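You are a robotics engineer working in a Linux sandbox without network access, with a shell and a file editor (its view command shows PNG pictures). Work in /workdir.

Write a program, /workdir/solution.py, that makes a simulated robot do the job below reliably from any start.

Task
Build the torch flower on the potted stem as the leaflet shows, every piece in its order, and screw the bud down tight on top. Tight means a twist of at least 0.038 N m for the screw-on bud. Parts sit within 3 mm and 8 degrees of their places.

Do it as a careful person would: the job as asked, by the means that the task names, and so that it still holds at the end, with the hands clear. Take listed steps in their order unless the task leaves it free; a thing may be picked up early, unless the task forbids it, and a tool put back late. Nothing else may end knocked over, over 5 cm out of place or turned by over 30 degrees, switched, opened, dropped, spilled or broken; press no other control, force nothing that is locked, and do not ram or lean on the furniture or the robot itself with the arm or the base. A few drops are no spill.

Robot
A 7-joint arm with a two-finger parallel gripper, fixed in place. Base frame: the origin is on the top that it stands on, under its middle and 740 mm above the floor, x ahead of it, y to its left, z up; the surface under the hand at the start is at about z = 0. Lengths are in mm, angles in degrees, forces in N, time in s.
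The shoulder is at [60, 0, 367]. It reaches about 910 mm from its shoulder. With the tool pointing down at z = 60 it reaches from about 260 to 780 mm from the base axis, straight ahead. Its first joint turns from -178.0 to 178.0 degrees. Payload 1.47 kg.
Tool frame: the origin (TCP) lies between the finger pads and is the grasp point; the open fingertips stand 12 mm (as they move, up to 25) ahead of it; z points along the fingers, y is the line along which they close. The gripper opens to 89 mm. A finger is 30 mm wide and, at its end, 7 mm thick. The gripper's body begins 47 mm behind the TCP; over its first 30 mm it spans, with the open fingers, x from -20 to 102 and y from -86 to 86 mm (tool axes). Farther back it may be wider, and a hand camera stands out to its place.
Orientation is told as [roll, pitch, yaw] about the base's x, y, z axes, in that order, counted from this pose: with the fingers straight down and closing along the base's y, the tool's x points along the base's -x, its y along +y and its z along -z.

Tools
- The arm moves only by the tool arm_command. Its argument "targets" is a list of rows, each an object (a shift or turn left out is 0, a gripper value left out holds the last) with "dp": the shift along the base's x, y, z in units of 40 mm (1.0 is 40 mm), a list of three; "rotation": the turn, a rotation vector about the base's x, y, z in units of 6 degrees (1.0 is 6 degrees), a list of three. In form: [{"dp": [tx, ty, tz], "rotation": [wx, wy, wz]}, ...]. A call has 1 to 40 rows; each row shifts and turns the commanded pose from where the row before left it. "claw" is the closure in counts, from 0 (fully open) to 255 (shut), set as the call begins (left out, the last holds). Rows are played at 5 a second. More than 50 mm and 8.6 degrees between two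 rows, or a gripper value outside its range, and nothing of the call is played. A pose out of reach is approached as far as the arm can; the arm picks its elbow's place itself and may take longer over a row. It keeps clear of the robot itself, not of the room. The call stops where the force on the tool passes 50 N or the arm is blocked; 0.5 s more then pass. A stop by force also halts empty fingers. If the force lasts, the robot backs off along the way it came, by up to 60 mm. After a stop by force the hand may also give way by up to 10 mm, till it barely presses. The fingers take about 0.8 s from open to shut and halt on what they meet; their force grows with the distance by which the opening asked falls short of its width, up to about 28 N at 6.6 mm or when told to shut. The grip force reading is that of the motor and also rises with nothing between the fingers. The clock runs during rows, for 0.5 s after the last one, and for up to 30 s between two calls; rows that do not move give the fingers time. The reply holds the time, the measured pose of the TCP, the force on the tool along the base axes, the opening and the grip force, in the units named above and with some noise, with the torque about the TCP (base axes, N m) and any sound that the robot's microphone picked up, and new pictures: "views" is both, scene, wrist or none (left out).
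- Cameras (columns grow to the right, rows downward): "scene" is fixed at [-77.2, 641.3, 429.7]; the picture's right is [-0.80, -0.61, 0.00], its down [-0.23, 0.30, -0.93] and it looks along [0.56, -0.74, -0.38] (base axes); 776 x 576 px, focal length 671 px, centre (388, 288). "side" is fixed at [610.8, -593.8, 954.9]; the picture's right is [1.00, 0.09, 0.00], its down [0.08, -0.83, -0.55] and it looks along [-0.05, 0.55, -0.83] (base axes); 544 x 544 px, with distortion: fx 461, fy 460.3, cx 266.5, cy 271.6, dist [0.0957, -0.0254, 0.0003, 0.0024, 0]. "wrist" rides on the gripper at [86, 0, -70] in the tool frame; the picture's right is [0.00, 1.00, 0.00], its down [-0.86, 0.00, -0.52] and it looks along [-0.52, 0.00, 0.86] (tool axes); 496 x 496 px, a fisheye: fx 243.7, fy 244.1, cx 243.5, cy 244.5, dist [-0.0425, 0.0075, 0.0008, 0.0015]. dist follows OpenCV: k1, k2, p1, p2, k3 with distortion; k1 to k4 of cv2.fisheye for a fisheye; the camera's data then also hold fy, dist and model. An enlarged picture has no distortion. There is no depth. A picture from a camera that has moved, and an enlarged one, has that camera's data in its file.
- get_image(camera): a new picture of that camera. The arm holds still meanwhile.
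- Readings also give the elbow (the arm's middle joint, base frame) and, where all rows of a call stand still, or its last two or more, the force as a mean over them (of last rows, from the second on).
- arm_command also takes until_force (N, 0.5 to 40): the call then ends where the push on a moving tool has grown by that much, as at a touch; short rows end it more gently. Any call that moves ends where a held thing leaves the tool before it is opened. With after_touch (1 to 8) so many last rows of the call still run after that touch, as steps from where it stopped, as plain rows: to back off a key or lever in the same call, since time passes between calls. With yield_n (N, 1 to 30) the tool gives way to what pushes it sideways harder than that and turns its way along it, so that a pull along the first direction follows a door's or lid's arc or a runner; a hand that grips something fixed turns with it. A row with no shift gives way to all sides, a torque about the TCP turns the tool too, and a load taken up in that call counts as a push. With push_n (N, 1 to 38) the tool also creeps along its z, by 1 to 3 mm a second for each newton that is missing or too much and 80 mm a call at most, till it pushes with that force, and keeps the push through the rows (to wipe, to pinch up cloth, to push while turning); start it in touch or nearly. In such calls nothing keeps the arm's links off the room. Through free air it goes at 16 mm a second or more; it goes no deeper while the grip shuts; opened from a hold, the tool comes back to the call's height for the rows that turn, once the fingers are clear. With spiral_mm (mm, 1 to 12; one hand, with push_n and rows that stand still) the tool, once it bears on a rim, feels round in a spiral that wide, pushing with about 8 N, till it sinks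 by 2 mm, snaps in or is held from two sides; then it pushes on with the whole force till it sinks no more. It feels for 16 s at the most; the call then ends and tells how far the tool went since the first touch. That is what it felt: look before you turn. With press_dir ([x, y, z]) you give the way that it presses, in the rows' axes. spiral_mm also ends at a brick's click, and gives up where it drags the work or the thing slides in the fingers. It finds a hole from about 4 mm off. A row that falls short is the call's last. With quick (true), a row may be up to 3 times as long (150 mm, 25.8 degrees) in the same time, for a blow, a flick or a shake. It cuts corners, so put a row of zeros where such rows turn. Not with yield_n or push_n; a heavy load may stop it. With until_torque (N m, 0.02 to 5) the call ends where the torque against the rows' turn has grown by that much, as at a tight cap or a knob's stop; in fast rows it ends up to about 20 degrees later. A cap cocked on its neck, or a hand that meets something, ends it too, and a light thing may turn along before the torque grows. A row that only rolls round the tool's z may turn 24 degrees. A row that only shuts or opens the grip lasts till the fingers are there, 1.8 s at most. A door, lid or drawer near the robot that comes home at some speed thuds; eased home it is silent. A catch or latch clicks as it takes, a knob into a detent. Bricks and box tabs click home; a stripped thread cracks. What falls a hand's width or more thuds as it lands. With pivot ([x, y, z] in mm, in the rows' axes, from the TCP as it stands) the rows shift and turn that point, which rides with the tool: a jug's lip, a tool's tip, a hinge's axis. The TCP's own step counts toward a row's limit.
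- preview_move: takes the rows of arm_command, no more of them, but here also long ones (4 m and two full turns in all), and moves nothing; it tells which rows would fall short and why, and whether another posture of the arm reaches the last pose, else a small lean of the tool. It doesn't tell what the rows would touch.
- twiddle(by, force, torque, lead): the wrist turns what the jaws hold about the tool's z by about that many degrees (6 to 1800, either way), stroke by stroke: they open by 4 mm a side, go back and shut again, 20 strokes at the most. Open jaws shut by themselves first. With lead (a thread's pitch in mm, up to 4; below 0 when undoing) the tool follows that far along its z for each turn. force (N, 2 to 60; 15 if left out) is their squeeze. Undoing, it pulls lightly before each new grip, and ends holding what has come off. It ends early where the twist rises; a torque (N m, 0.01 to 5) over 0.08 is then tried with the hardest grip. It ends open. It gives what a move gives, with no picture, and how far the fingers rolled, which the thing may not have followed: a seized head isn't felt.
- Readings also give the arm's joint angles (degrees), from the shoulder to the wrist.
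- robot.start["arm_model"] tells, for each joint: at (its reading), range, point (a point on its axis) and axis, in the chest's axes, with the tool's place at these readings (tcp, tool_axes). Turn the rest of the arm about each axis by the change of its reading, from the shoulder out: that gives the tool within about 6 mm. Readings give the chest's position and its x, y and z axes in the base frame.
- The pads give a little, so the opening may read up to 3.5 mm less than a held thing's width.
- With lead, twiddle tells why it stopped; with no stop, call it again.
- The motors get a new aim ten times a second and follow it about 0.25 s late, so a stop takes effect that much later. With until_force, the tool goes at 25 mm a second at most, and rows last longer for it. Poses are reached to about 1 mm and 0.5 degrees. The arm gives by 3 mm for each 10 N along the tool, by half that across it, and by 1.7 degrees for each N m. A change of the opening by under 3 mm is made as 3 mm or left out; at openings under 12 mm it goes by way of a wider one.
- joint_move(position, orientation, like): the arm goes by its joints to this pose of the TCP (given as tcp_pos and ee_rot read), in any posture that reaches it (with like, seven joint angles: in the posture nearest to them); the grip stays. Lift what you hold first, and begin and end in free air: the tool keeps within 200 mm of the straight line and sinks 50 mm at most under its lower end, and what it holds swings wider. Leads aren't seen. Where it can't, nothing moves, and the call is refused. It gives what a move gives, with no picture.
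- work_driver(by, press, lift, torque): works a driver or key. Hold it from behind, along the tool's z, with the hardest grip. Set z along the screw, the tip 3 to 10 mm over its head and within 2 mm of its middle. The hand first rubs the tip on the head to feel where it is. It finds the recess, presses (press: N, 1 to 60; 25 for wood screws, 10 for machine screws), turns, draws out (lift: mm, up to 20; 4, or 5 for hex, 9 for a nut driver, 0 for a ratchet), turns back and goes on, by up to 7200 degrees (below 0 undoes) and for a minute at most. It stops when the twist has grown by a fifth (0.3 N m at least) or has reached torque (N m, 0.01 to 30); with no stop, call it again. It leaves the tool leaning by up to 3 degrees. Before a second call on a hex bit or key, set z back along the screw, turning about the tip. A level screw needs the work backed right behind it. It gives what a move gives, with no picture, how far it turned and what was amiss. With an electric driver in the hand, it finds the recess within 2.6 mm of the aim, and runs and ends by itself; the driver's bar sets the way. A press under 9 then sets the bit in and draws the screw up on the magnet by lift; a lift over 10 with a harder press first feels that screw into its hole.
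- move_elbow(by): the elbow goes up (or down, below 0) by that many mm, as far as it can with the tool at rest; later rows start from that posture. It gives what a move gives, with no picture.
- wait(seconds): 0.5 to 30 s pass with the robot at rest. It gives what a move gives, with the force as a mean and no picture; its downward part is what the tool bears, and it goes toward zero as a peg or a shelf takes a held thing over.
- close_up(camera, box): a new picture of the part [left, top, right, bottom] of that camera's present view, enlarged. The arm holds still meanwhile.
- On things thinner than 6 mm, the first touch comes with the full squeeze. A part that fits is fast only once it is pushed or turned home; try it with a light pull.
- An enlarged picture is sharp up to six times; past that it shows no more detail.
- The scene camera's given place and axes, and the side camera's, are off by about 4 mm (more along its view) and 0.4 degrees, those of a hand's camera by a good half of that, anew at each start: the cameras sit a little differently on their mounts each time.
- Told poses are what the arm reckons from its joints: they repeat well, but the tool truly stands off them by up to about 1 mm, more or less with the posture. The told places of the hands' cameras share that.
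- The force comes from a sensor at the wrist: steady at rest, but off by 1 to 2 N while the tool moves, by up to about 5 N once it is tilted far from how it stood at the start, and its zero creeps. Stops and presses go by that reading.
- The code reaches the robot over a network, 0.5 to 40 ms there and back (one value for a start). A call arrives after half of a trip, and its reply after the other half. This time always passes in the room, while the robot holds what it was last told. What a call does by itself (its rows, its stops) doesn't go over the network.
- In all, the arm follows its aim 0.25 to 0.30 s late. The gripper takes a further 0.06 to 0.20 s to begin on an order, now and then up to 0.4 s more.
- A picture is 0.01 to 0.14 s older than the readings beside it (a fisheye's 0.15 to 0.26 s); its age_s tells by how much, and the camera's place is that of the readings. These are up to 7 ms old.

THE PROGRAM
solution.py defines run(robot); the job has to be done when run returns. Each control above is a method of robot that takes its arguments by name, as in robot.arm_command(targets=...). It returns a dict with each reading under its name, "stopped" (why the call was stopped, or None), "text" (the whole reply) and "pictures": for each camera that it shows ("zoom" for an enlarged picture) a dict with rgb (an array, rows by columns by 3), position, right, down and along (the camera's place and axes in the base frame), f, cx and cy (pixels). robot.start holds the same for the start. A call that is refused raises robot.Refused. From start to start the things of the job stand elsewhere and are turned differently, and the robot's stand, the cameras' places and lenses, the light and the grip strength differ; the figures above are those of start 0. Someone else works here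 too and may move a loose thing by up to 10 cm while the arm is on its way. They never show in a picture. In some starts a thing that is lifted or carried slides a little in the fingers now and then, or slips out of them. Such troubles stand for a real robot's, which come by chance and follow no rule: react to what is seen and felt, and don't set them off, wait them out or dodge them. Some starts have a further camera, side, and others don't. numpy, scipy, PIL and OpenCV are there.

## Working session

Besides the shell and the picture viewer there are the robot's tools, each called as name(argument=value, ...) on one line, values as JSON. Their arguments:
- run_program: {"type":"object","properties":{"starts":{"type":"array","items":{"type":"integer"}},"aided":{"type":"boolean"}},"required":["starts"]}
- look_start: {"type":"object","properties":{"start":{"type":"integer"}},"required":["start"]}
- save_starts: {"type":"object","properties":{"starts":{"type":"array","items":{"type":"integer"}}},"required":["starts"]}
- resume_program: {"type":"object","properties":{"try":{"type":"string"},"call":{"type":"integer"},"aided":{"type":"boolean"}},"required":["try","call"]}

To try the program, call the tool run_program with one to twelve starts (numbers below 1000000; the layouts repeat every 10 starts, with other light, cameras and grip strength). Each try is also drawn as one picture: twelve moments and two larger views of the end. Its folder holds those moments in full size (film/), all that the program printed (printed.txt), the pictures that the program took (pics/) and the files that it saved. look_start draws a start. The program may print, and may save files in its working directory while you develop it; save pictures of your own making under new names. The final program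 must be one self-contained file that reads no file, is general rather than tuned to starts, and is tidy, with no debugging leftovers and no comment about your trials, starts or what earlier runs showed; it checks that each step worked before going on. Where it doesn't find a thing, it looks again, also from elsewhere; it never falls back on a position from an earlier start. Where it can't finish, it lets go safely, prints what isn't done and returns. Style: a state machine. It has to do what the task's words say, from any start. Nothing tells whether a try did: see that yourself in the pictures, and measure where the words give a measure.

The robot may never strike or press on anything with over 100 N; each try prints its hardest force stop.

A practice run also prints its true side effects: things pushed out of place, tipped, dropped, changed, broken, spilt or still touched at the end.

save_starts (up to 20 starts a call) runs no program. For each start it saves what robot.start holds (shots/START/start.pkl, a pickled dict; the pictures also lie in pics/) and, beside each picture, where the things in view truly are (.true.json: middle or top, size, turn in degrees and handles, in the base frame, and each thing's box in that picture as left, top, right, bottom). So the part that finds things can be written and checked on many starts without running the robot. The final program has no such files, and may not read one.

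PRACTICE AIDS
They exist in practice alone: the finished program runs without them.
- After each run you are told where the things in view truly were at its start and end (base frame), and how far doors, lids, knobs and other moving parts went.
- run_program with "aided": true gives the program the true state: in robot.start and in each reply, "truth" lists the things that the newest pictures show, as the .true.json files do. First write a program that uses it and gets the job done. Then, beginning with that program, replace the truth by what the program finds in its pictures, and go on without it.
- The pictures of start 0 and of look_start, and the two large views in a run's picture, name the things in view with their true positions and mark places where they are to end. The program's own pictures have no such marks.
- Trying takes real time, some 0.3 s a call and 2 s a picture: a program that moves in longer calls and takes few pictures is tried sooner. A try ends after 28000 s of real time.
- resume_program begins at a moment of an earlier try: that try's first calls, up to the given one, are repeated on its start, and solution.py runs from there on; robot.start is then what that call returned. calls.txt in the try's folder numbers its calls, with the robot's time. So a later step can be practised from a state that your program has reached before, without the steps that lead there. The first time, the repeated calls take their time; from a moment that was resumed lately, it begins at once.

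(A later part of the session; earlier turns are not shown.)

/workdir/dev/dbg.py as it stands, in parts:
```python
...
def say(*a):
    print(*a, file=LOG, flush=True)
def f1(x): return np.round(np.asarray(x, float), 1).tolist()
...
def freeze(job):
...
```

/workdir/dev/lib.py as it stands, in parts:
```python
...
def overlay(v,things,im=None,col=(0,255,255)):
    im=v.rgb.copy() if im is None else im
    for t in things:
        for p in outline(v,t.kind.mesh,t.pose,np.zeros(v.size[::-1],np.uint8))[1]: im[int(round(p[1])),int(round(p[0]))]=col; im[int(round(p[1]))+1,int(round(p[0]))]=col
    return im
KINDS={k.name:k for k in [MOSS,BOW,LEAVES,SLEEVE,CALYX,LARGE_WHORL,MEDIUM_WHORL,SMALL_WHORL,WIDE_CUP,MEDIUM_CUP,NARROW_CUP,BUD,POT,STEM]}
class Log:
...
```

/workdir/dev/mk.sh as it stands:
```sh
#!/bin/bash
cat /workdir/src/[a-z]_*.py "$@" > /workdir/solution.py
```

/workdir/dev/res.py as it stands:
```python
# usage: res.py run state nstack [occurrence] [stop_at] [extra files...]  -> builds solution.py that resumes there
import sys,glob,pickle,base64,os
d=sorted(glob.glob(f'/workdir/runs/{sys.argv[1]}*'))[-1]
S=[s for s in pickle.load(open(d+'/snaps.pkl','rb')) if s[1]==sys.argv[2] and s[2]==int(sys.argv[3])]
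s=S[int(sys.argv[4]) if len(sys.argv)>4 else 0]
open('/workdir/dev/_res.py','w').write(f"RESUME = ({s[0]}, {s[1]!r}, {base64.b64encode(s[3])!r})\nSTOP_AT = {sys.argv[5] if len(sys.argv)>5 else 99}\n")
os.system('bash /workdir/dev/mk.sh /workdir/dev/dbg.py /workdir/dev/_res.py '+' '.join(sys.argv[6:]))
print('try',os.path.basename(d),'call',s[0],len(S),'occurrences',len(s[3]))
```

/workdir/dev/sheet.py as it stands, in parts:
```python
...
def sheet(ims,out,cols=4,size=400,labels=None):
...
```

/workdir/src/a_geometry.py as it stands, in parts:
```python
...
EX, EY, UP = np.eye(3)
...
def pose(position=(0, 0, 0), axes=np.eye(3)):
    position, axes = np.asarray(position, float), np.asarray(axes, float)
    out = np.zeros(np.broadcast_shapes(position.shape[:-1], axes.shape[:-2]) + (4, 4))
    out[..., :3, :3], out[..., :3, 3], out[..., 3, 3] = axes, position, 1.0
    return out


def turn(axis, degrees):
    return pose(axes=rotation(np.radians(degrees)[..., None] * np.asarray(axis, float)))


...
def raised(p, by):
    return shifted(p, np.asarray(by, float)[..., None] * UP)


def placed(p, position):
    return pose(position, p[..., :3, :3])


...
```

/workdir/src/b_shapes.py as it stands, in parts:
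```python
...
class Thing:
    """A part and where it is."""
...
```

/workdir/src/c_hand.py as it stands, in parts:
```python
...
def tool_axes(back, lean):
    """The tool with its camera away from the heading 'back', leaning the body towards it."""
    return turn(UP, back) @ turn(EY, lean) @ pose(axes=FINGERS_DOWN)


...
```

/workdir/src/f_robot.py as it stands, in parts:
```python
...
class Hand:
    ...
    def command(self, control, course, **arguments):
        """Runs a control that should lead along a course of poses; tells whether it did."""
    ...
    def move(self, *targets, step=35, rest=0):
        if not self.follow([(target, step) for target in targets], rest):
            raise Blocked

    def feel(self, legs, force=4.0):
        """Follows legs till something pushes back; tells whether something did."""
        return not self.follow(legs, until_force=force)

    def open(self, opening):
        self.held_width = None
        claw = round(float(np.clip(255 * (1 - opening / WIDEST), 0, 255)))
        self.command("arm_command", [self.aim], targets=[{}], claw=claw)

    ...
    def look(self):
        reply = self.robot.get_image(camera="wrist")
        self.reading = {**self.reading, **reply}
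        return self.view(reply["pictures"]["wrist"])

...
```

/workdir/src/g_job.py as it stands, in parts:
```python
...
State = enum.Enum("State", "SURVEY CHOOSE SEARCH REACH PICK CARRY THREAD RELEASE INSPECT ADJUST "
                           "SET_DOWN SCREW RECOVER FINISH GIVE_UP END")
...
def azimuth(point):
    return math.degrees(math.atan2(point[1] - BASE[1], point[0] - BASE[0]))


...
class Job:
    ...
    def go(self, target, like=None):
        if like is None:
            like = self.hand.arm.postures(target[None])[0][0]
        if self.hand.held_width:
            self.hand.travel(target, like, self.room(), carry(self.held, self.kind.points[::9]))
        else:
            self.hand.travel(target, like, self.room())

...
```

View /workdir/runs/016_start43/film.png

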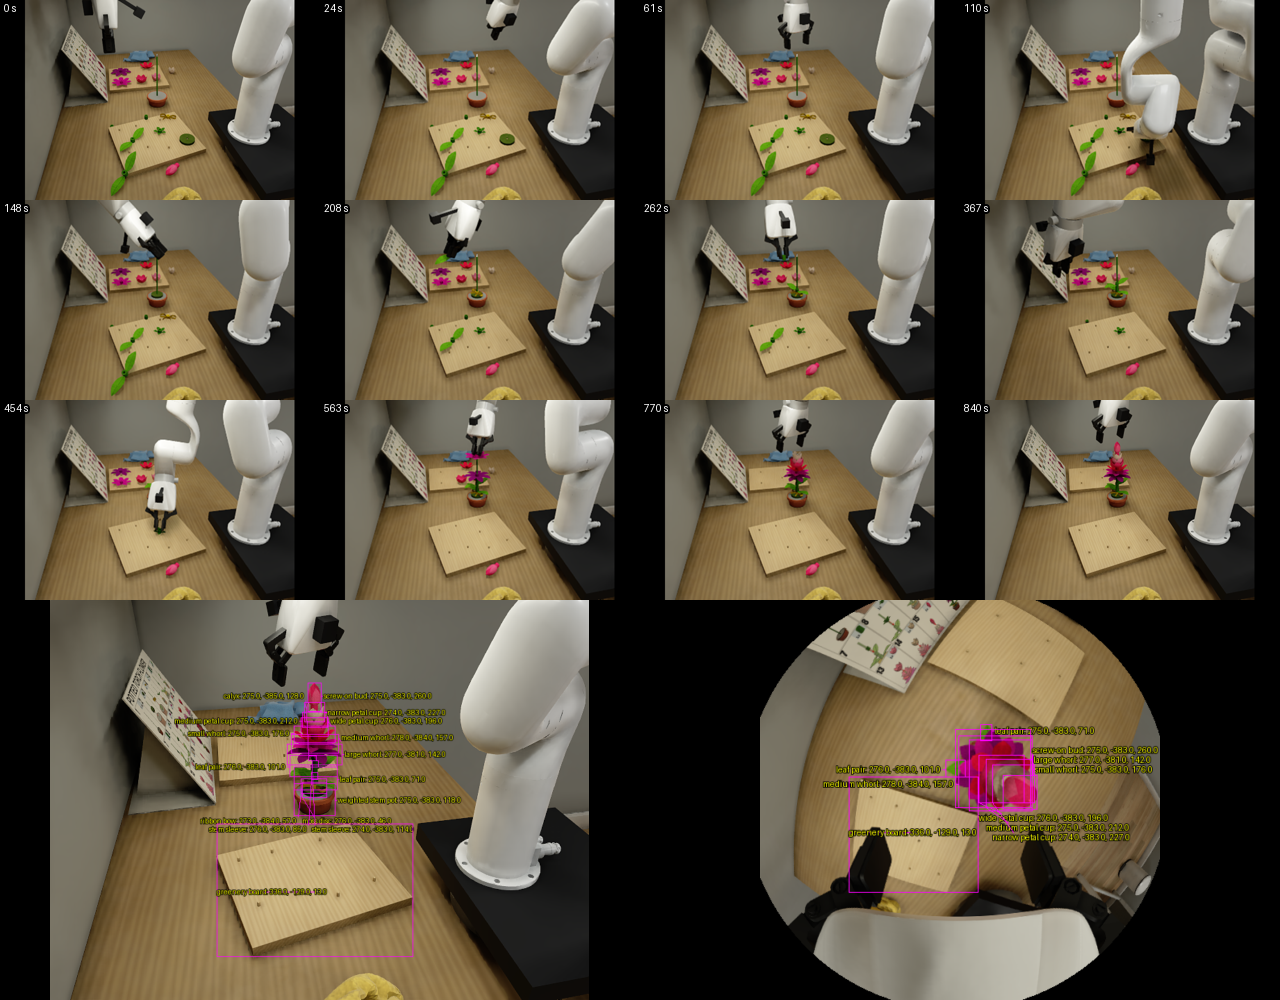

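```bash
cd /workdir; python dev/lg.py 016_start43 'CHOOSE 4' | cut -c1-150; python dev/lg.py 016_start45 'CHOOSE 1' | head -12| cut -c1-150
```

```text
CHOOSE 4 leaf pair
  plan cost 5.9 lean 38 wtilt 38 contact 5.8 drop 3 width 16 pick [414.7,-124.5,51.4] |REACH
  fit#100 leaf pair 1.00 moved [-0.2,-0.0,-0.0] 0.5deg err[0.8,-1.2,0.3] tilt 0.6/0 yawerr -0.3 |PICK |CARRY
  fit#101 leaf pair 1.00 moved [-0.0,-0.3,-0.0] 3.2deg err[0.7,-0.5,-0.3] tilt 2.2/1 yawerr -0.2
  fit#102 stem 0.83 moved [1.2,1.2,0.1] 0.0deg err[1.6,0.0] |THREAD
   c259 313s arm_c {14,uf3.5} [277.1,-384.4,268.9] F [0.8,0.1,0.4] T 0.06 w 15.1 ! row 5: force
  fit#103 leaf pair 0.96 moved [-0.0,-0.0,-0.1] 0.7deg err[0.1,-0.9,-0.3] tilt 0.5/3 yawerr -0.6 |RELEASE |INSPECT
  fit#104 leaf pair 0.92 moved [-0.7,-0.6,-0.2] 2.2deg err[0.9,-0.6,-0.1] tilt 0.1/0 yawerr -0.4
CHOOSE 5 stem sleeve
  plan cost 7.2 lean 0 wtilt 0 contact 10.4 drop 58 width 13.7 pick [486.9,-244.2,29.2] |REACH
  fit#105 stem sleeve 1.00 moved [-0.7,-0.1,-0.1] 0.3deg err[-0.3,-0.7,-0.5] tilt 0.2/0 |PICK |SEARCH
  found stem sleeve 0.97 [423.7,-255.3,7.1] err[0.7,-1.3,-0.9] tilt 0.5/0  0.3s
CHOOSE 5 stem sleeve
  plan cost 5.1 lean 38 wtilt 38 contact 6.7 drop 0 width 13.7 pick [423.8,-253.8,33.3] |REACH
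  fit#107 stem sleeve 0.98 moved [-0.7,0.0,-0.0] 0.3deg err[-0.0,-1.3,-0.9] tilt 0.2/0 |PICK |CARRY
  fit#108 stem sleeve 0.79 moved [0.8,-0.4,0.5] 9.9deg err[2.0,-1.0,-0.8] tilt 9.6/0
  fit#124 stem 0.81 moved [-2.0,-0.6,-0.1] 0.0deg err[-0.4,-0.6] |THREAD
   c314 390s arm_c {14,uf3.5} [271.5,-381.5,257.8] F [0.3,-0.4,-1.3] T -0.01 w 12.5 ! row 13: force
   c317 394s arm_c {5,uf3.5} [271.6,-381.6,257.6] F [0.6,-0.2,-0.7] T -0.01 w 12.5 ! row 5: force
   c320 397s arm_c {5,uf3.5} [272.1,-381.5,257.2] F [0.7,-0.3,-0.9] T 0.0 w 12.5 ! row 5: force
   c323 400s arm_c {4,uf3.5} [272.0,-381.3,257.3] F [0.8,-0.4,-1.3] T 0.01 w 12.5 ! row 4: force
   c326 404s arm_c {5,uf3.5} [272.2,-381.4,257.6] F [0.6,-0.3,-1.4] T 0.01 w 12.5 ! row 5: force
   c329 407s arm_c {5,uf3.5} [272.1,-381.4,257.3] F [0.9,-0.6,-1.3] T -0.02 w 12.5 ! row 5: force
   c332 411s arm_c {5,uf3.5} [271.9,-381.6,257.4] F [0.8,-0.3,-1.5] T 0.02 w 12.5 ! row 5: force
   c335 414s arm_c {5,uf3.5} [271.9,-381.3,257.4] F [0.9,0.1,-1.5] T 0.04 w 12.5 ! row 5: force
   c338 417s arm_c {5,uf3.5} [271.8,-381.7,257.3] F [1.1,-0.1,-1.5] T 0.02 w 12.5 ! row 5: force
   c341 421s arm_c {5,uf3.5} [271.9,-381.6,257.4] F [0.7,-0.5,-1.5] T -0.01 w 12.5 ! row 5: force
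   c344 424s arm_c {5,uf3.5} [272.0,-381.4,257.1] F [0.4,-0.6,-1.3] T -0.01 w 12.5 ! row 5: force
   c347 427s arm_c {4,uf3.5} [271.9,-381.5,257.6] F [0.6,-0.3,-1.6] T 0.01 w 12.5 ! row 4: force |RELEASE |INSPECT
  fit#125 stem sleeve 0.91 moved [-0.1,-0.3,-0.3] 1.4deg err[0.4,-0.8,-0.3] tilt 0.3/0
CHOOSE 6 calyx
  plan cost 12.7 lean 38 wtilt 38 contact 2.2 drop 0 width 16 pick [308.0,-163.3,52.0] |REACH
  fit#126 calyx 0.98 moved [0.3,0.6,0.0] 0.5deg err[0.3,2.0,-0.4] tilt 0.5/0 yawerr 0.4 |PICK |CARRY
  fit#127 calyx 1.00 moved [0.1,0.2,-0.0] 2.7deg err[0.4,1.4,-0.5] tilt 1.1/0 yawerr 0.9
  fit#128 stem 0.83 moved [0.6,-0.2,-0.1] 0.0deg err[1.2,-0.7] |THREAD
   c375 467s arm_c {14,uf3.5} [271.3,-390.1,259.7] F [1.3,0.1,0.4] T 0.1 w 15.6 ! row 13: force
   c378 470s arm_c {6,uf3.5} [271.3,-389.7,259.8] F [0.8,0.2,0.0] T 0.07 w 15.6 ! row 5: force |RELEASE |INSPECT
  fit#129 calyx 0.94 moved [-0.0,-0.4,0.1] 1.2deg err[1.2,0.8,0.1] tilt 0.2/0 yawerr 1.2
CHOOSE 7 large whorl
  plan cost 5.0 lean 38 wtilt 38 contact 5.8 drop 0 width 16 pick [417.7,-722.4,53.2] |REACH
  fit#130 large whorl 0.98 moved [-0.3,1.3,-1.0] 0.4deg err[0.3,3.1,-0.8] tilt 0.3/0 yawerr 0.4 |PICK
   c398 503s arm_c {15,uf4.0} [417.2,-719.9,54.9] F [0.4,-0.2,0.9] T -0.01 w 25.2 ! row 15: force |CARRY
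  fit#131 large whorl 1.00 moved [0.5,1.6,0.5] 5.6deg err[-1.5,-3.4,-0.3] tilt 1.0/1 yawerr 0.5
  fit#132 stem 0.94 moved [-0.2,-0.3,-0.1] 0.0deg err[1.0,-1.1] |THREAD |RELEASE |INSPECT
  fit#133 large whorl 0.96 moved [-0.1,-0.3,0.2] 0.3deg err[-1.1,-3.4,0.7] tilt 0.2/0 yawerr 0.2
CHOOSE 8 medium whorl
  plan cost 5.2 lean 30 wtilt 30 contact 5.6 drop 0 width 16 pick [420.4,-584.4,53.8] |REACH
  fit#134 medium whorl 0.97 moved [-0.8,1.4,-0.4] 0.1deg err[0.2,1.9,-0.8] tilt 0.2/0 yawerr 0.6 |PICK
   c426 549s arm_c {15,uf4.0} [418.7,-582.4,54.4] F [1.4,0.0,0.8] T 0.02 w 25.7 ! row 15: force |CARRY
  fit#135 medium whorl 0.99 moved [0.4,0.5,0.6] 0.6deg err[-1.3,0.7,0.3] tilt 0.5/1 yawerr 0.7
  fit#136 stem 0.90 moved [0.2,0.2,-0.2] 0.0deg err[1.2,-0.9] |THREAD |RELEASE |INSPECT
  fit#137 medium whorl 0.99 moved [0.4,-0.2,0.5] 0.3deg err[-1.4,-0.0,1.0] tilt 0.3/0 yawerr 0.2
CHOOSE 9 small whorl
  plan cost 6.9 lean 30 wtilt 30 contact 3.8 drop 0 width 16 pick [263.9,-760.1,54.4] |REACH
  fit#138 small whorl 0.96 moved [-1.0,0.6,0.3] 0.3deg err[-0.4,-1.1,-0.1] tilt 0.6/0 yawerr 0.7 |PICK |CARRY
  fit#139 small whorl 0.99 moved [0.6,0.6,0.6] 1.8deg err[0.9,-1.3,-0.8] tilt 0.8/0 yawerr 1.3
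  fit#140 stem 0.87 moved [-0.2,0.1,-0.2] 0.0deg err[1.0,-0.8] |THREAD |RELEASE |INSPECT
  fit#141 small whorl 0.97 moved [0.2,-0.5,-0.8] 0.6deg err[1.2,-1.3,-0.8] tilt 0.4/0 yawerr 0.5
CHOOSE 10 wide petal cup
  plan cost 2.9 lean 20 wtilt 20 contact 11.0 drop 0 width 53.4 pick [321.4,-578.3,54.6] |REACH
  fit#142 wide petal cup 0.97 moved [-0.3,0.1,-0.1] 1.3deg err[0.5,-1.1,-0.9] tilt 0.5/0 yawerr 2.0 |PICK |CARRY
  fit#143 wide petal cup 0.92 moved [0.6,-0.1,-0.2] 2.0deg err[0.6,-0.7,-0.9] tilt 1.7/2 yawerr 0.7
  fit#144 stem 0.89 moved [-0.3,0.6,-0.1] 0.0deg err[0.7,-0.2] |THREAD
   c493 655s arm_c {14,uf3.5} [275.9,-380.7,261.7] F [1.1,-0.6,-0.3] T 0.06 w 49.7 ! row 13: force
   c496 658s arm_c {5,uf3.5} [275.2,-381.6,261.9] F [0.8,0.1,-0.7] T 0.06 w 49.7 ! row 4: force
   c499 661s arm_c {5,uf3.5} [275.3,-381.5,261.8] F [0.9,0.2,-0.1] T 0.06 w 49.7 ! row 4: force |RELEASE |INSPECT
  fit#145 wide petal cup 0.92 moved [0.9,-0.3,-1.2] 0.5deg err[0.5,-0.6,-0.6] tilt 0.4/0 yawerr 1.6
CHOOSE 11 medium petal cup
  plan cost 3.9 lean 10 wtilt 9 contact 11.0 drop 0 width 45.4 pick [241.8,-581.3,54.1] |REACH
  fit#146 medium petal cup 0.93 moved [-1.0,-0.7,0.2] 0.6deg err[-0.1,-2.2,-0.4] tilt 0.9/0 yawerr 0.5 |PICK |CARRY
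  fit#147 medium petal cup 0.96 moved [-0.6,0.3,0.2] 2.4deg err[-0.2,-0.8,-0.5] tilt 1.9/2 yawerr 0.8
  fit#148 stem 0.93 moved [0.3,-1.0,0.0] 0.0deg err[1.0,-1.2] |THREAD
   c529 706s arm_c {14,uf3.5} [275.0,-382.2,261.6] F [0.8,-0.5,-0.3] T 0.0 w 42.0 ! row 14: force
   c532 709s arm_c {5,uf3.5} [275.3,-381.5,261.7] F [0.2,-0.5,-0.4] T 0.01 w 42.0 ! row 4: force
   c535 712s arm_c {5,uf3.5} [275.5,-382.7,261.7] F [0.3,-0.3,-0.5] T 0.01 w 42.0 ! row 4: force |RELEASE |INSPECT
  fit#149 medium petal cup 0.92 moved [-0.2,0.7,-0.9] 1.2deg err[0.8,-1.6,-0.8] tilt 0.3/0 yawerr 1.2
CHOOSE 12 narrow petal cup
  plan cost 3.9 lean 38 wtilt 40 contact 11.0 drop 0 width 40 pick [133.2,-688.1,40.2] |REACH
  fit#150 narrow petal cup 0.97 moved [-1.1,0.8,-0.2] 3.8deg err[-0.6,0.3,-0.1] tilt 0.7/0 yawerr 3.6 |PICK |CARRY
  fit#151 narrow petal cup 0.93 moved [-0.6,-1.0,-0.5] 3.8deg err[2.0,-1.1,-0.7] tilt 5.8/3 yawerr 4.6
  fit#152 stem 0.90 moved [-0.2,0.3,-0.2] 0.0deg err[-0.2,-0.9] |THREAD
   c566 754s arm_c {14,uf3.5} [284.1,-385.1,265.6] F [0.4,0.1,-1.7] T 0.04 w 37.7 ! row 13: force |RELEASE |INSPECT
  fit#153 narrow petal cup 0.88 moved [0.2,-0.5,-0.3] 5.1deg err[1.0,-2.4,-0.3] tilt 1.3/0 yawerr 1.4 |ADJUST
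  fit#159 narrow petal cup 0.69 moved [4.6,-2.4,6.0] 11.9deg err[0.7,-1.1,0.1] tilt 2.1/0 yawerr 1.9
  plan cost 4.3 lean 30 wtilt 30 contact 9.0 drop 0 width 40 pick [275.3,-383.7,253.6] |RELEASE |INSPECT
  fit#186 narrow petal cup 0.88 moved [0.3,-0.3,-0.5] 1.4deg err[1.1,-1.3,-0.4] tilt 1.2/0 yawerr 0.7
CHOOSE 13 screw-on bud
  plan cost 6.0 lean 80 wtilt 9 contact 9.4 drop 0 width 26.4 pick [321.4,32.2,33.2] |REACH
  fit#187 screw-on bud 1.00 moved [0.6,0.7,0.1] 0.6deg err[2.0,-0.2,-0.3] tilt 88.1/88 |PICK |CARRY
  fit#188 screw-on bud 0.96 moved [-0.2,-0.3,-0.1] 1.0deg err[-0.2,-0.5,1.4] tilt 1.2/1
  fit#189 stem 1.00 moved [-0.1,0.4,0.1] 0.0deg err[0.7,-0.5] |THREAD
   c615 828s arm_c {8,uf3.5} [265.6,-401.0,275.7] F [0.4,-0.3,-0.7] T 0.16 w 23.5 ! row 8: force |RELEASE |INSPECT
  fit#190 screw-on bud 0.97 moved [0.1,-0.5,-0.4] 5.5deg err[0.7,-1.0,0.0] tilt 0.2/0 |SCREW |FINISH
STACK [(ribbon bow,0.0),(leaf pair,-0.2),(leaf pair,2.2),(calyx,-1.2),(large whorl,0.1),(medium whorl,0.1),(small whorl,-0.4),(wide petal cup,-0.3),(m

CHOOSE 1 ribbon bow
  plan cost 9.2 lean 38 wtilt 38 contact 6.6 drop 51 width 21.0 pick [70.8,312.7,49.3] |REACH
  fit#104 ribbon bow 0.51 moved [0.4,-0.2,-0.1] 1.0deg err[0.8,-1.9,0.3] tilt 1.0/0 yawerr 0.1 |SEARCH
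  found ribbon bow NONE 0.8s
CHOOSE 1 ribbon bow
  plan cost 9.2 lean 38 wtilt 38 contact 6.6 drop 51 width 21.0 pick [70.8,312.7,49.3] |SEARCH |SURVEY
   !REFUSED joint_move {[-108.0,375.8,316.0]} it found no way there; nothing moved
  found ribbon bow 0.90 [75.3,312.3,23.9] err[0.3,-1.7,-0.1] tilt 0.5/0 yawerr 0.1 1.5s
  lens [-0.5,-0.4,1.3] [0.01,-0.01] pot [421.8,271.4]
CHOOSE 1 ribbon bow
  plan cost 9.3 lean 38 wtilt 38 contact 6.6 drop 51 width 21.0 pick [70.7,312.8,48.8] |REACH
```

```bash
cd /workdir; grep -E 'fit#(10[89]|11[0-9]|12[0-3]) ' runs/016_start43/log.txt | cut -c1-120; cat > /tmp/a.py <<'EOF'
exec(open('/workdir/dev/lib.py').read())
A=Log('016_start43'); B=Log('016_start45')
ims=[];lab=[]
for L,ids in((A,[108,159]),(B,[104])):
    for i in ids:
        f=L.fits[i]; j=f['views'][0]; k=KINDS[f['kind']]
        ims+= [L[j].rgb, overlay(L[j],[Thing(k,f['pose'])],overlay(L[j],[Thing(k,f['guess'])],col=(0,0,255)))]; lab+=[str(i),f"{f['match']:.2f}"]
sheet(ims,'v/a.png',4,380,lab)
EOF
python /tmp/a.py; sed -n '/^class Fit/,/^def calibrate/p' src/d_vision.py
```

```text
  fit#108 stem sleeve 0.79 moved [0.8, -0.4, 0.5] 9.9deg err[2.0, -1.0, -0.8] tilt 9.6/0 
  fit#109 stem sleeve 0.79 moved [0.6, -0.2, 2.4] 9.2deg err[1.8, -0.8, 1.1] tilt 9.2/0 
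  fit#110 stem sleeve 0.43 moved [2.5, 1.4, -0.8] 8.2deg err[0.1, 1.4, -6.8] tilt 6.1/0 
  fit#111 stem sleeve 0.31 moved [2.5, 0.2, 0.2] 3.2deg err[-3.6, 0.7, -10.5] tilt 3.4/0 
  fit#112 stem sleeve 0.41 moved [0.5, 1.8, 0.1] 17.0deg err[-0.9, 1.7, -3.9] tilt 3.0/0 
  fit#113 stem sleeve 0.37 moved [-0.2, 0.1, -0.0] 1.4deg err[-5.3, 0.5, -8.8] tilt 15.5/0 
  fit#114 stem sleeve 0.18 moved [0.2, -0.2, -0.2] 17.5deg err[-8.5, 0.8, -13.6] tilt 3.3/0 
  fit#115 stem sleeve 0.62 moved [-0.9, -0.3, 0.4] 14.4deg err[2.2, -1.2, 2.4] tilt 28.2/0 
  fit#116 stem sleeve 0.41 moved [1.0, 1.5, -0.9] 13.6deg err[0.5, 1.1, -3.6] tilt 10.8/0 
  fit#117 stem sleeve 0.40 moved [1.7, -0.1, -0.2] 3.8deg err[-2.4, 0.1, -7.6] tilt 17.3/0 
  fit#118 stem sleeve 0.33 moved [-1.2, 0.3, -0.2] 0.1deg err[-6.4, 0.8, -6.3] tilt 30.3/0 
  fit#119 stem sleeve 0.53 moved [-3.5, 0.3, -0.3] 0.4deg err[-12.3, 1.3, -11.2] tilt 29.9/0 
  fit#120 stem sleeve 0.25 moved [-3.9, 0.2, 0.2] 1.4deg err[-16.3, 1.9, -15.4] tilt 31.6/0 
  fit#121 stem sleeve 0.60 moved [-2.5, 0.3, -0.6] 2.9deg err[1.8, -0.9, 5.6] tilt 27.3/0 
  fit#122 stem sleeve 0.72 moved [1.9, -0.6, -0.7] 1.0deg err[2.5, -1.1, 0.8] tilt 30.9/0 
  fit#123 stem sleeve 0.23 moved [-2.4, 0.9, -0.4] 3.0deg err[-5.5, 0.9, -3.7] tilt 29.0/0 
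class Fit(Thing):
    """A part's pose, drawn onto the edges of pictures from a guess.

    spread: how far the guess may be off, as turns (degrees) and shifts (mm) along the frame's axes.
    match:  the share of the visible outline that lies on an edge of the part's colour.
    Each of several pictures may be off by a little shift of its own, as the arm's readings are.
    """

    def __init__(self, kind, guess, views, reach, spread=(15, 15, 15, 10, 10, 10), others=(),
                 frame=np.eye(4)):
        super().__init__(kind, guess)
        start, axes, self.match = self.middle, frame[:3, :3], 0.0
        slack = [0.2 + norm(start - view.eye) / 1000 if views[1:] else 0.01 for view in views]
        spread = np.r_[np.radians(spread[:3]), spread[3:], np.repeat(slack, 3)]
        blocked, shifts = [view.covered_by(others) for view in views], np.zeros((len(views), 3))
        for reach in np.geomspace(reach, 0.6, 4 + int(reach)):
            found = [edge_planes(view, kind, shifted(self.pose, shift), reach, mask)
                     for view, shift, mask in zip(views, shifts, blocked)]
            if sum(map(len, found)) < 12:
                self.match = 0.0
                return
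            rows, middle = np.concatenate(found), self.middle
            columns = np.c_[np.cross(rows[:, :3] - middle, rows[:, 3:6]) @ axes, rows[:, 3:6] @ axes,
                            block_diag(*(edges[:, 3:6] for edges in found))]
            known = np.r_[rotation_vector(self.pose[:3, :3] @ guess[:3, :3].T) @ axes,
                          (middle - start) @ axes, shifts.ravel()]
            step = robust_step(columns, rows, reach, known, spread)
            self.pose = (pose(middle + axes @ step[3:6], rotation(axes @ step[:3]))
                         @ shifted(self.pose, -middle))
            shifts += step[6:].reshape(-1, 3)
            close = np.abs(rows[:, 6] - columns @ step) < 0.4 + 0.7 * rows[:, 8]
            self.match = np.mean(close * np.minimum(rows[:, 7] / 0.15, 1))


def calibrate(lens, pot, sightings):
```

View /workdir/v/a.png

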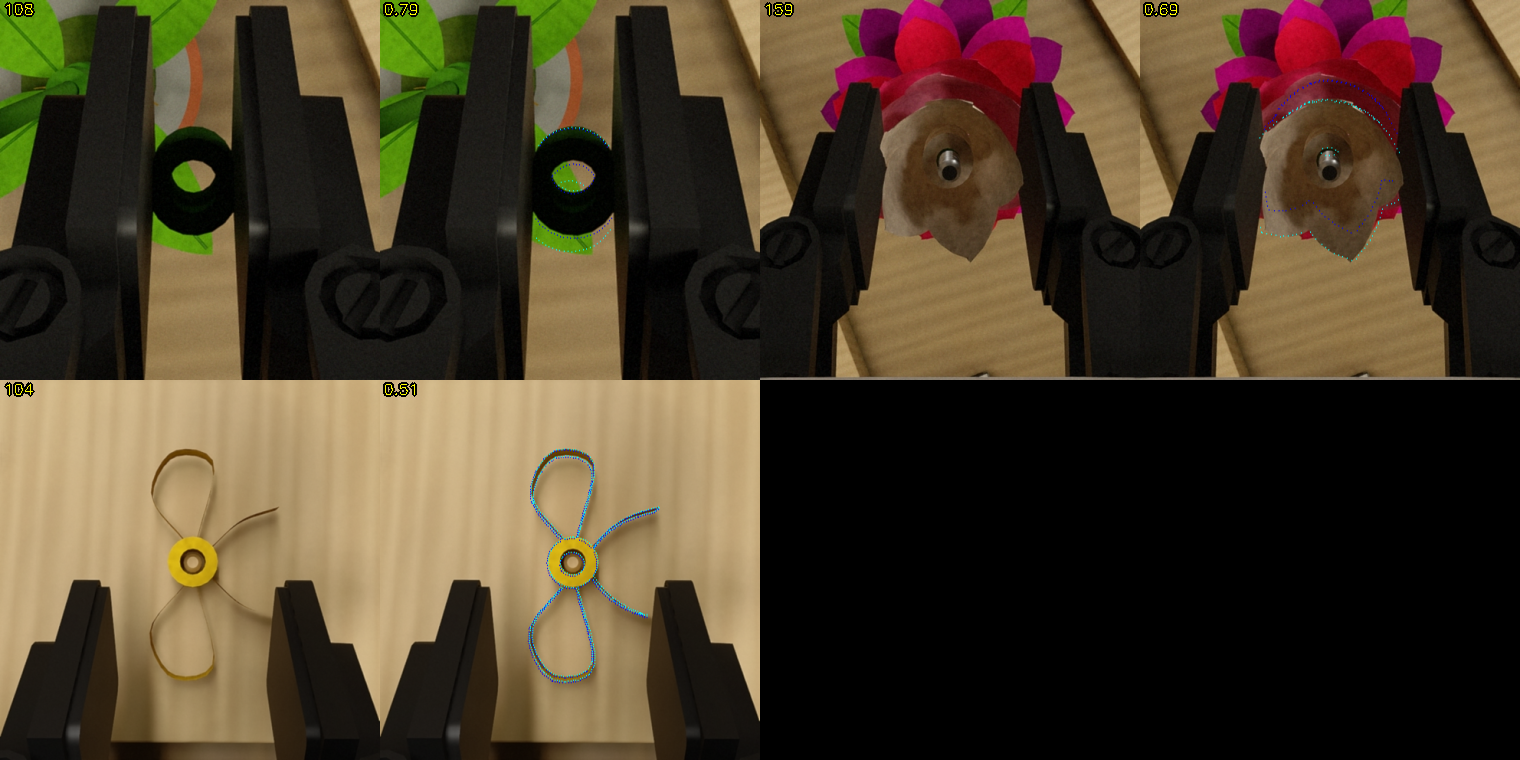

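```bash
cd /workdir; sed -n '1,/^class Fit/p' src/d_vision.py
```

```text
# ---------------------------------------------------------------------------------------------
# Seeing.  Parts are found by colour, then their meshes are drawn onto the pictures' edges.
# ---------------------------------------------------------------------------------------------

WOOD = np.array([0.18, -0.35])
PART_COLOURS = ("green", "yellow", "pink", "beige")


def above(value, level, softness):
    return np.clip((value - level) / softness + 0.5, 0, 1)


def colour_map(a, b, colour):
    """How well the log chroma a (red to green) and b (blue to green) suit a colour family."""
    off_wood = b + 1.95 * a
    if colour == "green":
        return above(-a, -0.02, 0.15) * above(-off_wood, 0.5, 0.3) * above(-b, 0.1, 0.2)
    if colour == "yellow":
        return above(a, 0.02, 0.1) * above(-off_wood, 0.42, 0.3)
    if colour == "pink":
        return above(off_wood, 0.65, 0.3) * above(b, -0.25, 0.2)
    if colour == "beige":
        return (above(off_wood, 0.05, 0.06) * above(-off_wood, -0.5, 0.2) * above(a, 0.085, 0.04)
                * above(a + b, -0.115, 0.08) * above(-a, -0.33, 0.08))
    if colour == "clay":
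        return above(a, 0.45, 0.2) * above(-b, 0.25, 0.2) * above(off_wood, 0.3, 0.2)
    if colour == "pot":
        soil = above(-abs(a + 0.02), -0.11, 0.06) * above(-abs(b + 0.06), -0.15, 0.08)
        return np.maximum(colour_map(a, b, "clay"), soil)
    if colour == "stem":
        return np.maximum(colour_map(a, b, "green"), above(b, -0.2, 0.15) * above(-a, -0.2, 0.1))
    if colour == "blue":
        return above(b - a, 0.15, 0.1) * above(b, 0, 0.1)
    return above(a, 0.07, 0.04) * above(-b, 0.21, 0.06) * above(-abs(off_wood), -0.35, 0.1)


def sample(image, pixels):
    pixels = pixels.astype(np.float32)
    return cv2.remap(image, pixels[..., 0], pixels[..., 1], cv2.INTER_LINEAR)


def disc(radius):
    return cv2.getStructuringElement(cv2.MORPH_ELLIPSE, (2 * int(radius) + 1,) * 2)


class Lens:
    """What is learnt about the hand camera: its true seat and its colour cast."""

    def __init__(self):
        self.seat, self.cast, self.calibrated = np.eye(4), np.zeros(2), False

    def learn_cast(self, views):
        wood = np.concatenate([view.chroma()[view.colour("wood") * view.unhidden() > 0.5]
                               for view in views])
        if len(wood):
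            self.cast = self.cast + np.median(wood, 0) - WOOD


class View:
    """A picture of the hand camera, with the tool's pose and opening when it was taken."""

    def __init__(self, picture, tool, opening, lens):
        self.rgb, self.tool, self.opening, self.lens = picture["rgb"], tool, opening, lens
        self.size = np.array(self.rgb.shape[1::-1])
        self.focal = np.array([picture["f"], picture.get("fy", picture["f"])])
        self.centre = np.array([picture["cx"], picture["cy"]]) - 0.5
        fisheye = picture.get("model") == "fisheye"
        self.fisheye = np.r_[picture["dist"][::-1], 1] if fisheye else None
        self.smooth = cv2.GaussianBlur(self.rgb.astype(np.float32), (0, 0), 0.8)
        self.maps = {}

    @property
    def pose(self):
        return self.tool @ CAMERA @ self.lens.seat

    @property
    def eye(self):
        return self.pose[:3, 3]

    def project(self, points):
        where = self.pose
        p = (points - where[:3, 3]) @ where[:3, :3]
        if self.fisheye is None:
            return p[..., :2] / np.maximum(p[..., 2:], 1) * self.focal + self.centre
        off_axis = norm(p[..., :2]) + 1e-9
        angle = np.arctan2(off_axis, p[..., 2])
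        scale = angle * np.polyval(self.fisheye, angle ** 2) / off_axis
        return p[..., :2] * scale[..., None] * self.focal + self.centre

    def rays(self, pixels):
        p = (pixels - self.centre) / self.focal
        depth = np.ones(p.shape[:-1])
        if self.fisheye is not None:
            angle = off_axis = norm(p) + 1e-9
            for _ in range(6):
                angle = off_axis / np.polyval(self.fisheye, angle ** 2)
            depth = off_axis / np.tan(angle)
        return unit(np.concatenate([p, depth[..., None]], -1)) @ self.pose[:3, :3].T

    def on_level(self, pixels, z):
        rays = self.rays(pixels)
        return self.eye + rays * (z - self.eye[2]) / np.minimum(rays[..., 2:], -0.05)

    def pixel_size(self, point):
        across = unit(np.cross(point - self.eye, self.pose[:3, 0]))
        return 1 / (norm(self.project(point + across) - self.project(point)) + 1e-9)

    def chroma(self):
        log = np.log(self.smooth + 4)
        return log[..., ::2] - log[..., 1:2] - self.lens.cast.astype(np.float32)

    def colour(self, colour):
        if self.maps.get(colour, (None,))[0] is not self.lens.cast:
            chroma = self.chroma()
            lit = above(self.smooth.max(-1), 30 if colour == "beige" else 7, 6)
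            self.maps[colour] = self.lens.cast, colour_map(*np.moveaxis(chroma, -1, 0), colour) * lit
        return self.maps[colour][1]

    def behind_hand(self, points):
        return behind_hand(carry(inverse(self.tool), points), self.opening,
                           (CAMERA @ self.lens.seat)[:3, 3])

    def unhidden(self):
        """The pixels that show the room and not the hand."""
        if "room" not in self.maps:
            rays = self.rays(lattice(*(np.arange(2, n, 4) for n in self.size)))
            shown = ~self.behind_hand(self.eye + 300 * rays) & (rays @ self.pose[:3, 2] > 0.5)
            shown = cv2.erode(shown.reshape(self.size[0] // 4, -1).T.astype(np.uint8), disc(1))
            self.maps["room"] = cv2.resize(shown, tuple(self.size)).astype(np.float32)
        return self.maps["room"]

    def shows(self, point):
        return sample(self.unhidden(), self.project(point)[None, None])[0, 0] > 0.5

    def silhouette(self, mesh, where):
        """The mesh's pixels, the places of its vertices and which of its quads face one way."""
        pixels = self.project(carry(where, mesh.vertices))
        corners = pixels[mesh.quads]
        one, other = corners[:, 2] - corners[:, 0], corners[:, 3] - corners[:, 1]
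        facing = one[:, 0] * other[:, 1] > one[:, 1] * other[:, 0]
        mask = np.zeros(self.size[::-1], np.uint8)
        near = (corners.max(1) > 0).all(1) & (corners.min(1) < self.size).all(1)
        for quad in np.round(np.clip(corners[facing & near], -2000, 2000) * 16).astype(np.int32):
            cv2.fillConvexPoly(mask, quad, 1, cv2.LINE_8, 4)
        return mask, pixels, facing

    def covered_by(self, things):
        mask = np.zeros(self.size[::-1], np.uint8)
        for thing in things:
            key = (thing.kind.name, thing.pose.tobytes())
            if key not in self.maps:
                self.maps[key] = np.flatnonzero(self.silhouette(thing.kind.mesh, thing.pose)[0])
            mask.flat[self.maps[key]] = 1
        return cv2.dilate(mask, disc(3))


def behind_hand(points, opening, eye=CAMERA[:3, 3]):
    """Which points, given in the tool's frame, the hand hides from its camera."""
    way = points - eye + 1e-9
    hidden = np.zeros(points.shape[:-1], bool)
    for low, high in np.concatenate([finger_boxes(opening), BODY_BOXES[:2]]):
        a, b = (low - 0.7 - eye) / way, (high + 0.7 - eye) / way
        enter, leave = np.minimum(a, b).max(-1), np.maximum(a, b).min(-1)
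        hidden |= (enter < leave) & (enter > 0) & (enter < 1)
    return hidden


def outline(view, mesh, where, blocked):
    """Visible points of a mesh's outline, with their pixels and outward normals."""
    mask, pixels, facing = view.silhouette(mesh, where)
    turning = np.flatnonzero(facing[mesh.neighbours[:, 0]] != facing[mesh.neighbours[:, 1]])
    runs = np.diff(pixels[mesh.edges[turning]], axis=1)[:, 0]
    lengths = np.minimum(norm(runs), 2000) + 1e-9
    ends = np.cumsum(lengths)
    marks = np.arange(1, lengths.sum(), np.clip(math.sqrt(mask.sum()) / 25, 2, 6))
    i = np.searchsorted(ends, marks)
    back = ((ends[i] - marks) / lengths[i])[:, None]
    first, second = mesh.vertices[mesh.edges[turning[i]].T]
    points = carry(where, first * back + second * (1 - back))
    at, normals = view.project(points), unit(runs[i][:, ::-1] * [1, -1])
    inward = pixels[mesh.quads[mesh.neighbours[turning[i]]]].mean((1, 2)) - at
    normals *= -np.sign(np.sum(normals * inward, -1, keepdims=True))
    x, y = np.clip(np.round(at + 2.2 * normals), 0, view.size - 1).astype(int).T
    seen = ((at > 4) & (at < view.size - 5)).all(1) & (mask[y, x] == 0) & (blocked[y, x] == 0)
    seen &= ~view.behind_hand(points)
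    return points[seen], at[seen], normals[seen]


def edge_planes(view, kind, where, reach, blocked):
    """Looks for the picture's edge within reach (mm) of each point of the outline.

    Returns rows of: the point, the direction in which its edge was sought, how far away it
    lies (mm), how plain it is (0 to 1) and the size of a pixel there.
    """
    points, at, normals = outline(view, kind.mesh, where, blocked)
    if len(points) < 5:
        return np.zeros((0, 9))
    pull = np.stack([np.sum((view.project(points + 0.1 * e) - at) * normals, -1) * 10
                     for e in np.eye(3)], -1)
    pixel = 1 / (norm(pull) + 1e-9)
    span = max(2, math.ceil(reach / np.median(pixel))) + 3
    steps = np.arange(-span, span + 1.0)
    lines = at[:, None] + normals[:, None] * steps[:, None]
    side = normals[:, None, ::-1] * [1.2, -1.2]
    profile = sum(sample(view.smooth, lines + k * side) for k in (-1, 0, 1)) / 3
    slope = norm(profile[:, 2:] - profile[:, :-2])
    before, here, after = slope[:, :-2], slope[:, 1:-1], slope[:, 2:]
    colour = sample(view.colour(kind.colour), lines)
    inside, outside = colour[:, :-4], colour[:, 4:]
    plain = (here >= before) & (here > after)
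    plain = plain * here / (here + 8) * (0.04 + 0.3 * inside + 0.66 * np.maximum(inside - outside, 0))
    best = np.arange(len(at)), (plain * np.exp(-(steps[2:-2] / (span - 2)) ** 2)).argmax(1)
    bulge = np.minimum(before[best] - 2 * here[best] + after[best], -1e-6)
    offset = steps[2:-2][best[1]] + np.clip((before[best] - after[best]) / (2 * bulge), -0.5, 0.5)
    return np.c_[points, unit(pull), offset * pixel, plain[best], pixel]


def robust_step(columns, rows, reach, known, spread):
    """The change of the unknowns that best closes the gaps, heeding what is known of them."""
    gaps, noise = rows[:, 6], np.hypot(0.25, 0.7 * rows[:, 8])
    step = np.zeros(len(known))
    for _ in range(4):
        miss = (gaps - columns @ step) / np.maximum(0.35 * reach, noise)
        weight = rows[:, 7] / (3 * noise ** 2 * (1 + miss ** 2))
        step = np.linalg.solve(columns.T @ (columns * weight[:, None]) + np.diag(spread ** -2.0),
                               columns.T @ (weight * gaps) - known / spread ** 2)
    return step


class Fit(Thing):
```

```bash
cd /workdir; cat > dev/x_screw.py <<'EOF'
def screw(self):
    hand = self.hand
    def show(tag):
        hand.look()
        T = {u['name']: u for u in TRUTH['now']}
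        say(tag, *[f"{n[:6]} {f1(T[n]['centre'])} y{T[n]['yaw']} t{T[n]['tilt']}" for n in ('screw-on bud', 'narrow petal cup', 'medium petal cup', 'weighted stem pot') if n in T])
    grip = placed(tool_axes(azimuth(self.pot[:3, 3]) - 30, 0), self.pot[:3, 3] + 272.5 * UP)
    hand.open(36)
    self.go(raised(grip, 50))
    hand.feel([(grip, 5)], 3)
    show('start')
    def roll(deg, step, **k):
        n = math.ceil(abs(deg) / step)
        course = [hand.aim @ turn(UP, deg * i / n) @ pose((0, 0, (deg > 0) * deg * i / n / 360)) for i in range(1, n + 1)]
        return hand.command('arm_command', course, targets=[{'dp': [0, 0, -(deg > 0) * deg / n / 360 / 40], 'rotation': [0, 0, -deg / n / 6]}] * n, **k)
    for stroke in range(11):
        hand.grip(26.4)
        hand.robot.wait(seconds=0.5)
        ok = roll(300, 12 if stroke < 6 else 8, until_torque=0.025)
        hand.robot.wait(seconds=0.5)
        show(f'stroke {stroke}')
        if not ok: break
        hand.open(36)
        roll(-300, 20)
        hand.move(grip)
    SNAPS.append((hand.robot.n, 'screw', 13, freeze(self)))
    for i in range(8):
        roll(3, 3)
        hand.robot.wait(seconds=0.5)
        show(f'more {i}')
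        if abs(hand.reading['torque'][2]) > 0.1: break
    hand.open(36)
    return State.FINISH
Job.screw = screw
EOF
python dev/res.py 016_start43 screw 13 0 99 dev/x_screw.py
```

```text
try 016_start43 call 624 1 occurrences 39950
```

```bash
cd /workdir; tail -5 runs/016_start43/calls.txt | cut -c1-200; grep -c REFUSED runs/016_start43/log.txt; tail -8 runs/016_start43/log.txt | cut -c1-120
```

```text
622 836.7 s close_up
623 838.3 s arm_command
624 838.3 s close_up
625 839.2 s arm_command
626 840.0 s arm_command
1
   c621 837s arm_c {'targets': 3} [215.3, -388.4, 325.7] F [1.1, -0.4, -0.8] T 0.0 w 88.8 [-67, -20, -2, 142, 2, 43, -10
   c623 838s arm_c {'targets': 5} [310.9, -334.3, 324.8] F [1.1, -0.4, -0.8] T 0.0 w 88.8 [-62, -20, 9, 142, 2, 43, 7]
  fit#190 screw-on bud 0.97 moved [0.1, -0.5, -0.4] 5.5deg err[0.7, -1.0, 0.0] tilt 0.2/0 
SCREW 13 screw-on bud real 464s
FINISH 13 screw-on bud real 464s
   c625 839s arm_c {'targets': 1} [310.6, -334.4, 324.9] F [1.2, -0.5, -0.9] T 0.0 w 88.8 [-62, -20, 9, 142, 2, 43, 7]
   c626 840s arm_c {'targets': 1, 'claw': 0} [310.6, -334.4, 324.8] F [1.0, -0.4, -0.9] T 0.0 w 88.8 [-62, -20, 9, 142, 
STACK [('ribbon bow', 0.0), ('leaf pair', -0.2), ('leaf pair', 2.2), ('calyx', -1.2), ('large whorl', 0.1), ('medium who
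```

resume_program(try="016_start43", call=624, aided=true)

```text
start 43: the program ran to its end; ended at 900 s after 53 calls; force stops 0; side effects: none; picture: runs/017_start43/film.png
truly, at the start (base frame, mm): weighted stem pot middle [276.0, -383.0, 118.0], turned -162.0 degrees; moss disc middle [226.0, -90.0, 23.0], turned -78.0 degrees; ribbon bow middle [259.0, -240.0, 24.0], turned 154.0 degrees; leaf pair middle [452.0, 20.0, 25.0], turned 51.0 degrees; stem sleeve middle [484.0, -233.0, 8.0], turned 33.0 degrees; leaf pair middle [414.0, -122.0, 26.0], turned 50.0 degrees; stem sleeve middle [347.0, -248.0, 26.0], turned 31.0 degrees; calyx middle [311.0, -157.0, 24.0], turned -78.0 degrees; large whorl middle [418.0, -726.0, 26.0], turned -90.0 degrees; medium whorl middle [423.0, -585.0, 26.0], turned -90.0 degrees; small whorl middle [263.0, -758.0, 29.0], turned -81.0 degrees; wide petal cup middle [320.0, -576.0, 35.0], turned 56.0 degrees; medium petal cup middle [241.0, -582.0, 35.0], turned -87.0 degrees; narrow petal cup middle [129.0, -694.0, 17.0], turned -135.0 degrees; screw-on bud middle [309.0, 23.0, 12.0], turned 123.0 degrees; greenery board middle [336.0, -129.0, 13.0], turned -78.0 degrees
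truly, at the end (base frame, mm): weighted stem pot middle [275.0, -382.0, 118.0], turned -163.0 degrees; moss disc middle [275.0, -382.0, 46.0], turned 138.0 degrees; ribbon bow middle [273.0, -383.0, 57.0], turned 119.0 degrees; leaf pair middle [275.0, -383.0, 71.0], turned -61.0 degrees; stem sleeve middle [275.0, -382.0, 114.0], turned -73.0 degrees; leaf pair middle [274.0, -382.0, 101.0], turned 47.0 degrees; stem sleeve middle [275.0, -382.0, 85.0], turned -134.0 degrees; calyx middle [275.0, -384.0, 128.0], turned -96.0 degrees; large whorl middle [276.0, -380.0, 142.0], turned 41.0 degrees; medium whorl middle [277.0, -383.0, 157.0], turned -32.0 degrees; small whorl middle [274.0, -382.0, 176.0], turned 54.0 degrees; wide petal cup middle [274.0, -382.0, 196.0], turned -158.0 degrees; medium petal cup middle [274.0, -382.0, 212.0], turned -76.0 degrees; narrow petal cup middle [274.0, -382.0, 227.0], turned 145.0 degrees; screw-on bud middle [275.0, -382.0, 258.0], turned 16.0 degrees; greenery board middle [336.0, -129.0, 13.0], turned -78.0 degrees
13:finish
```

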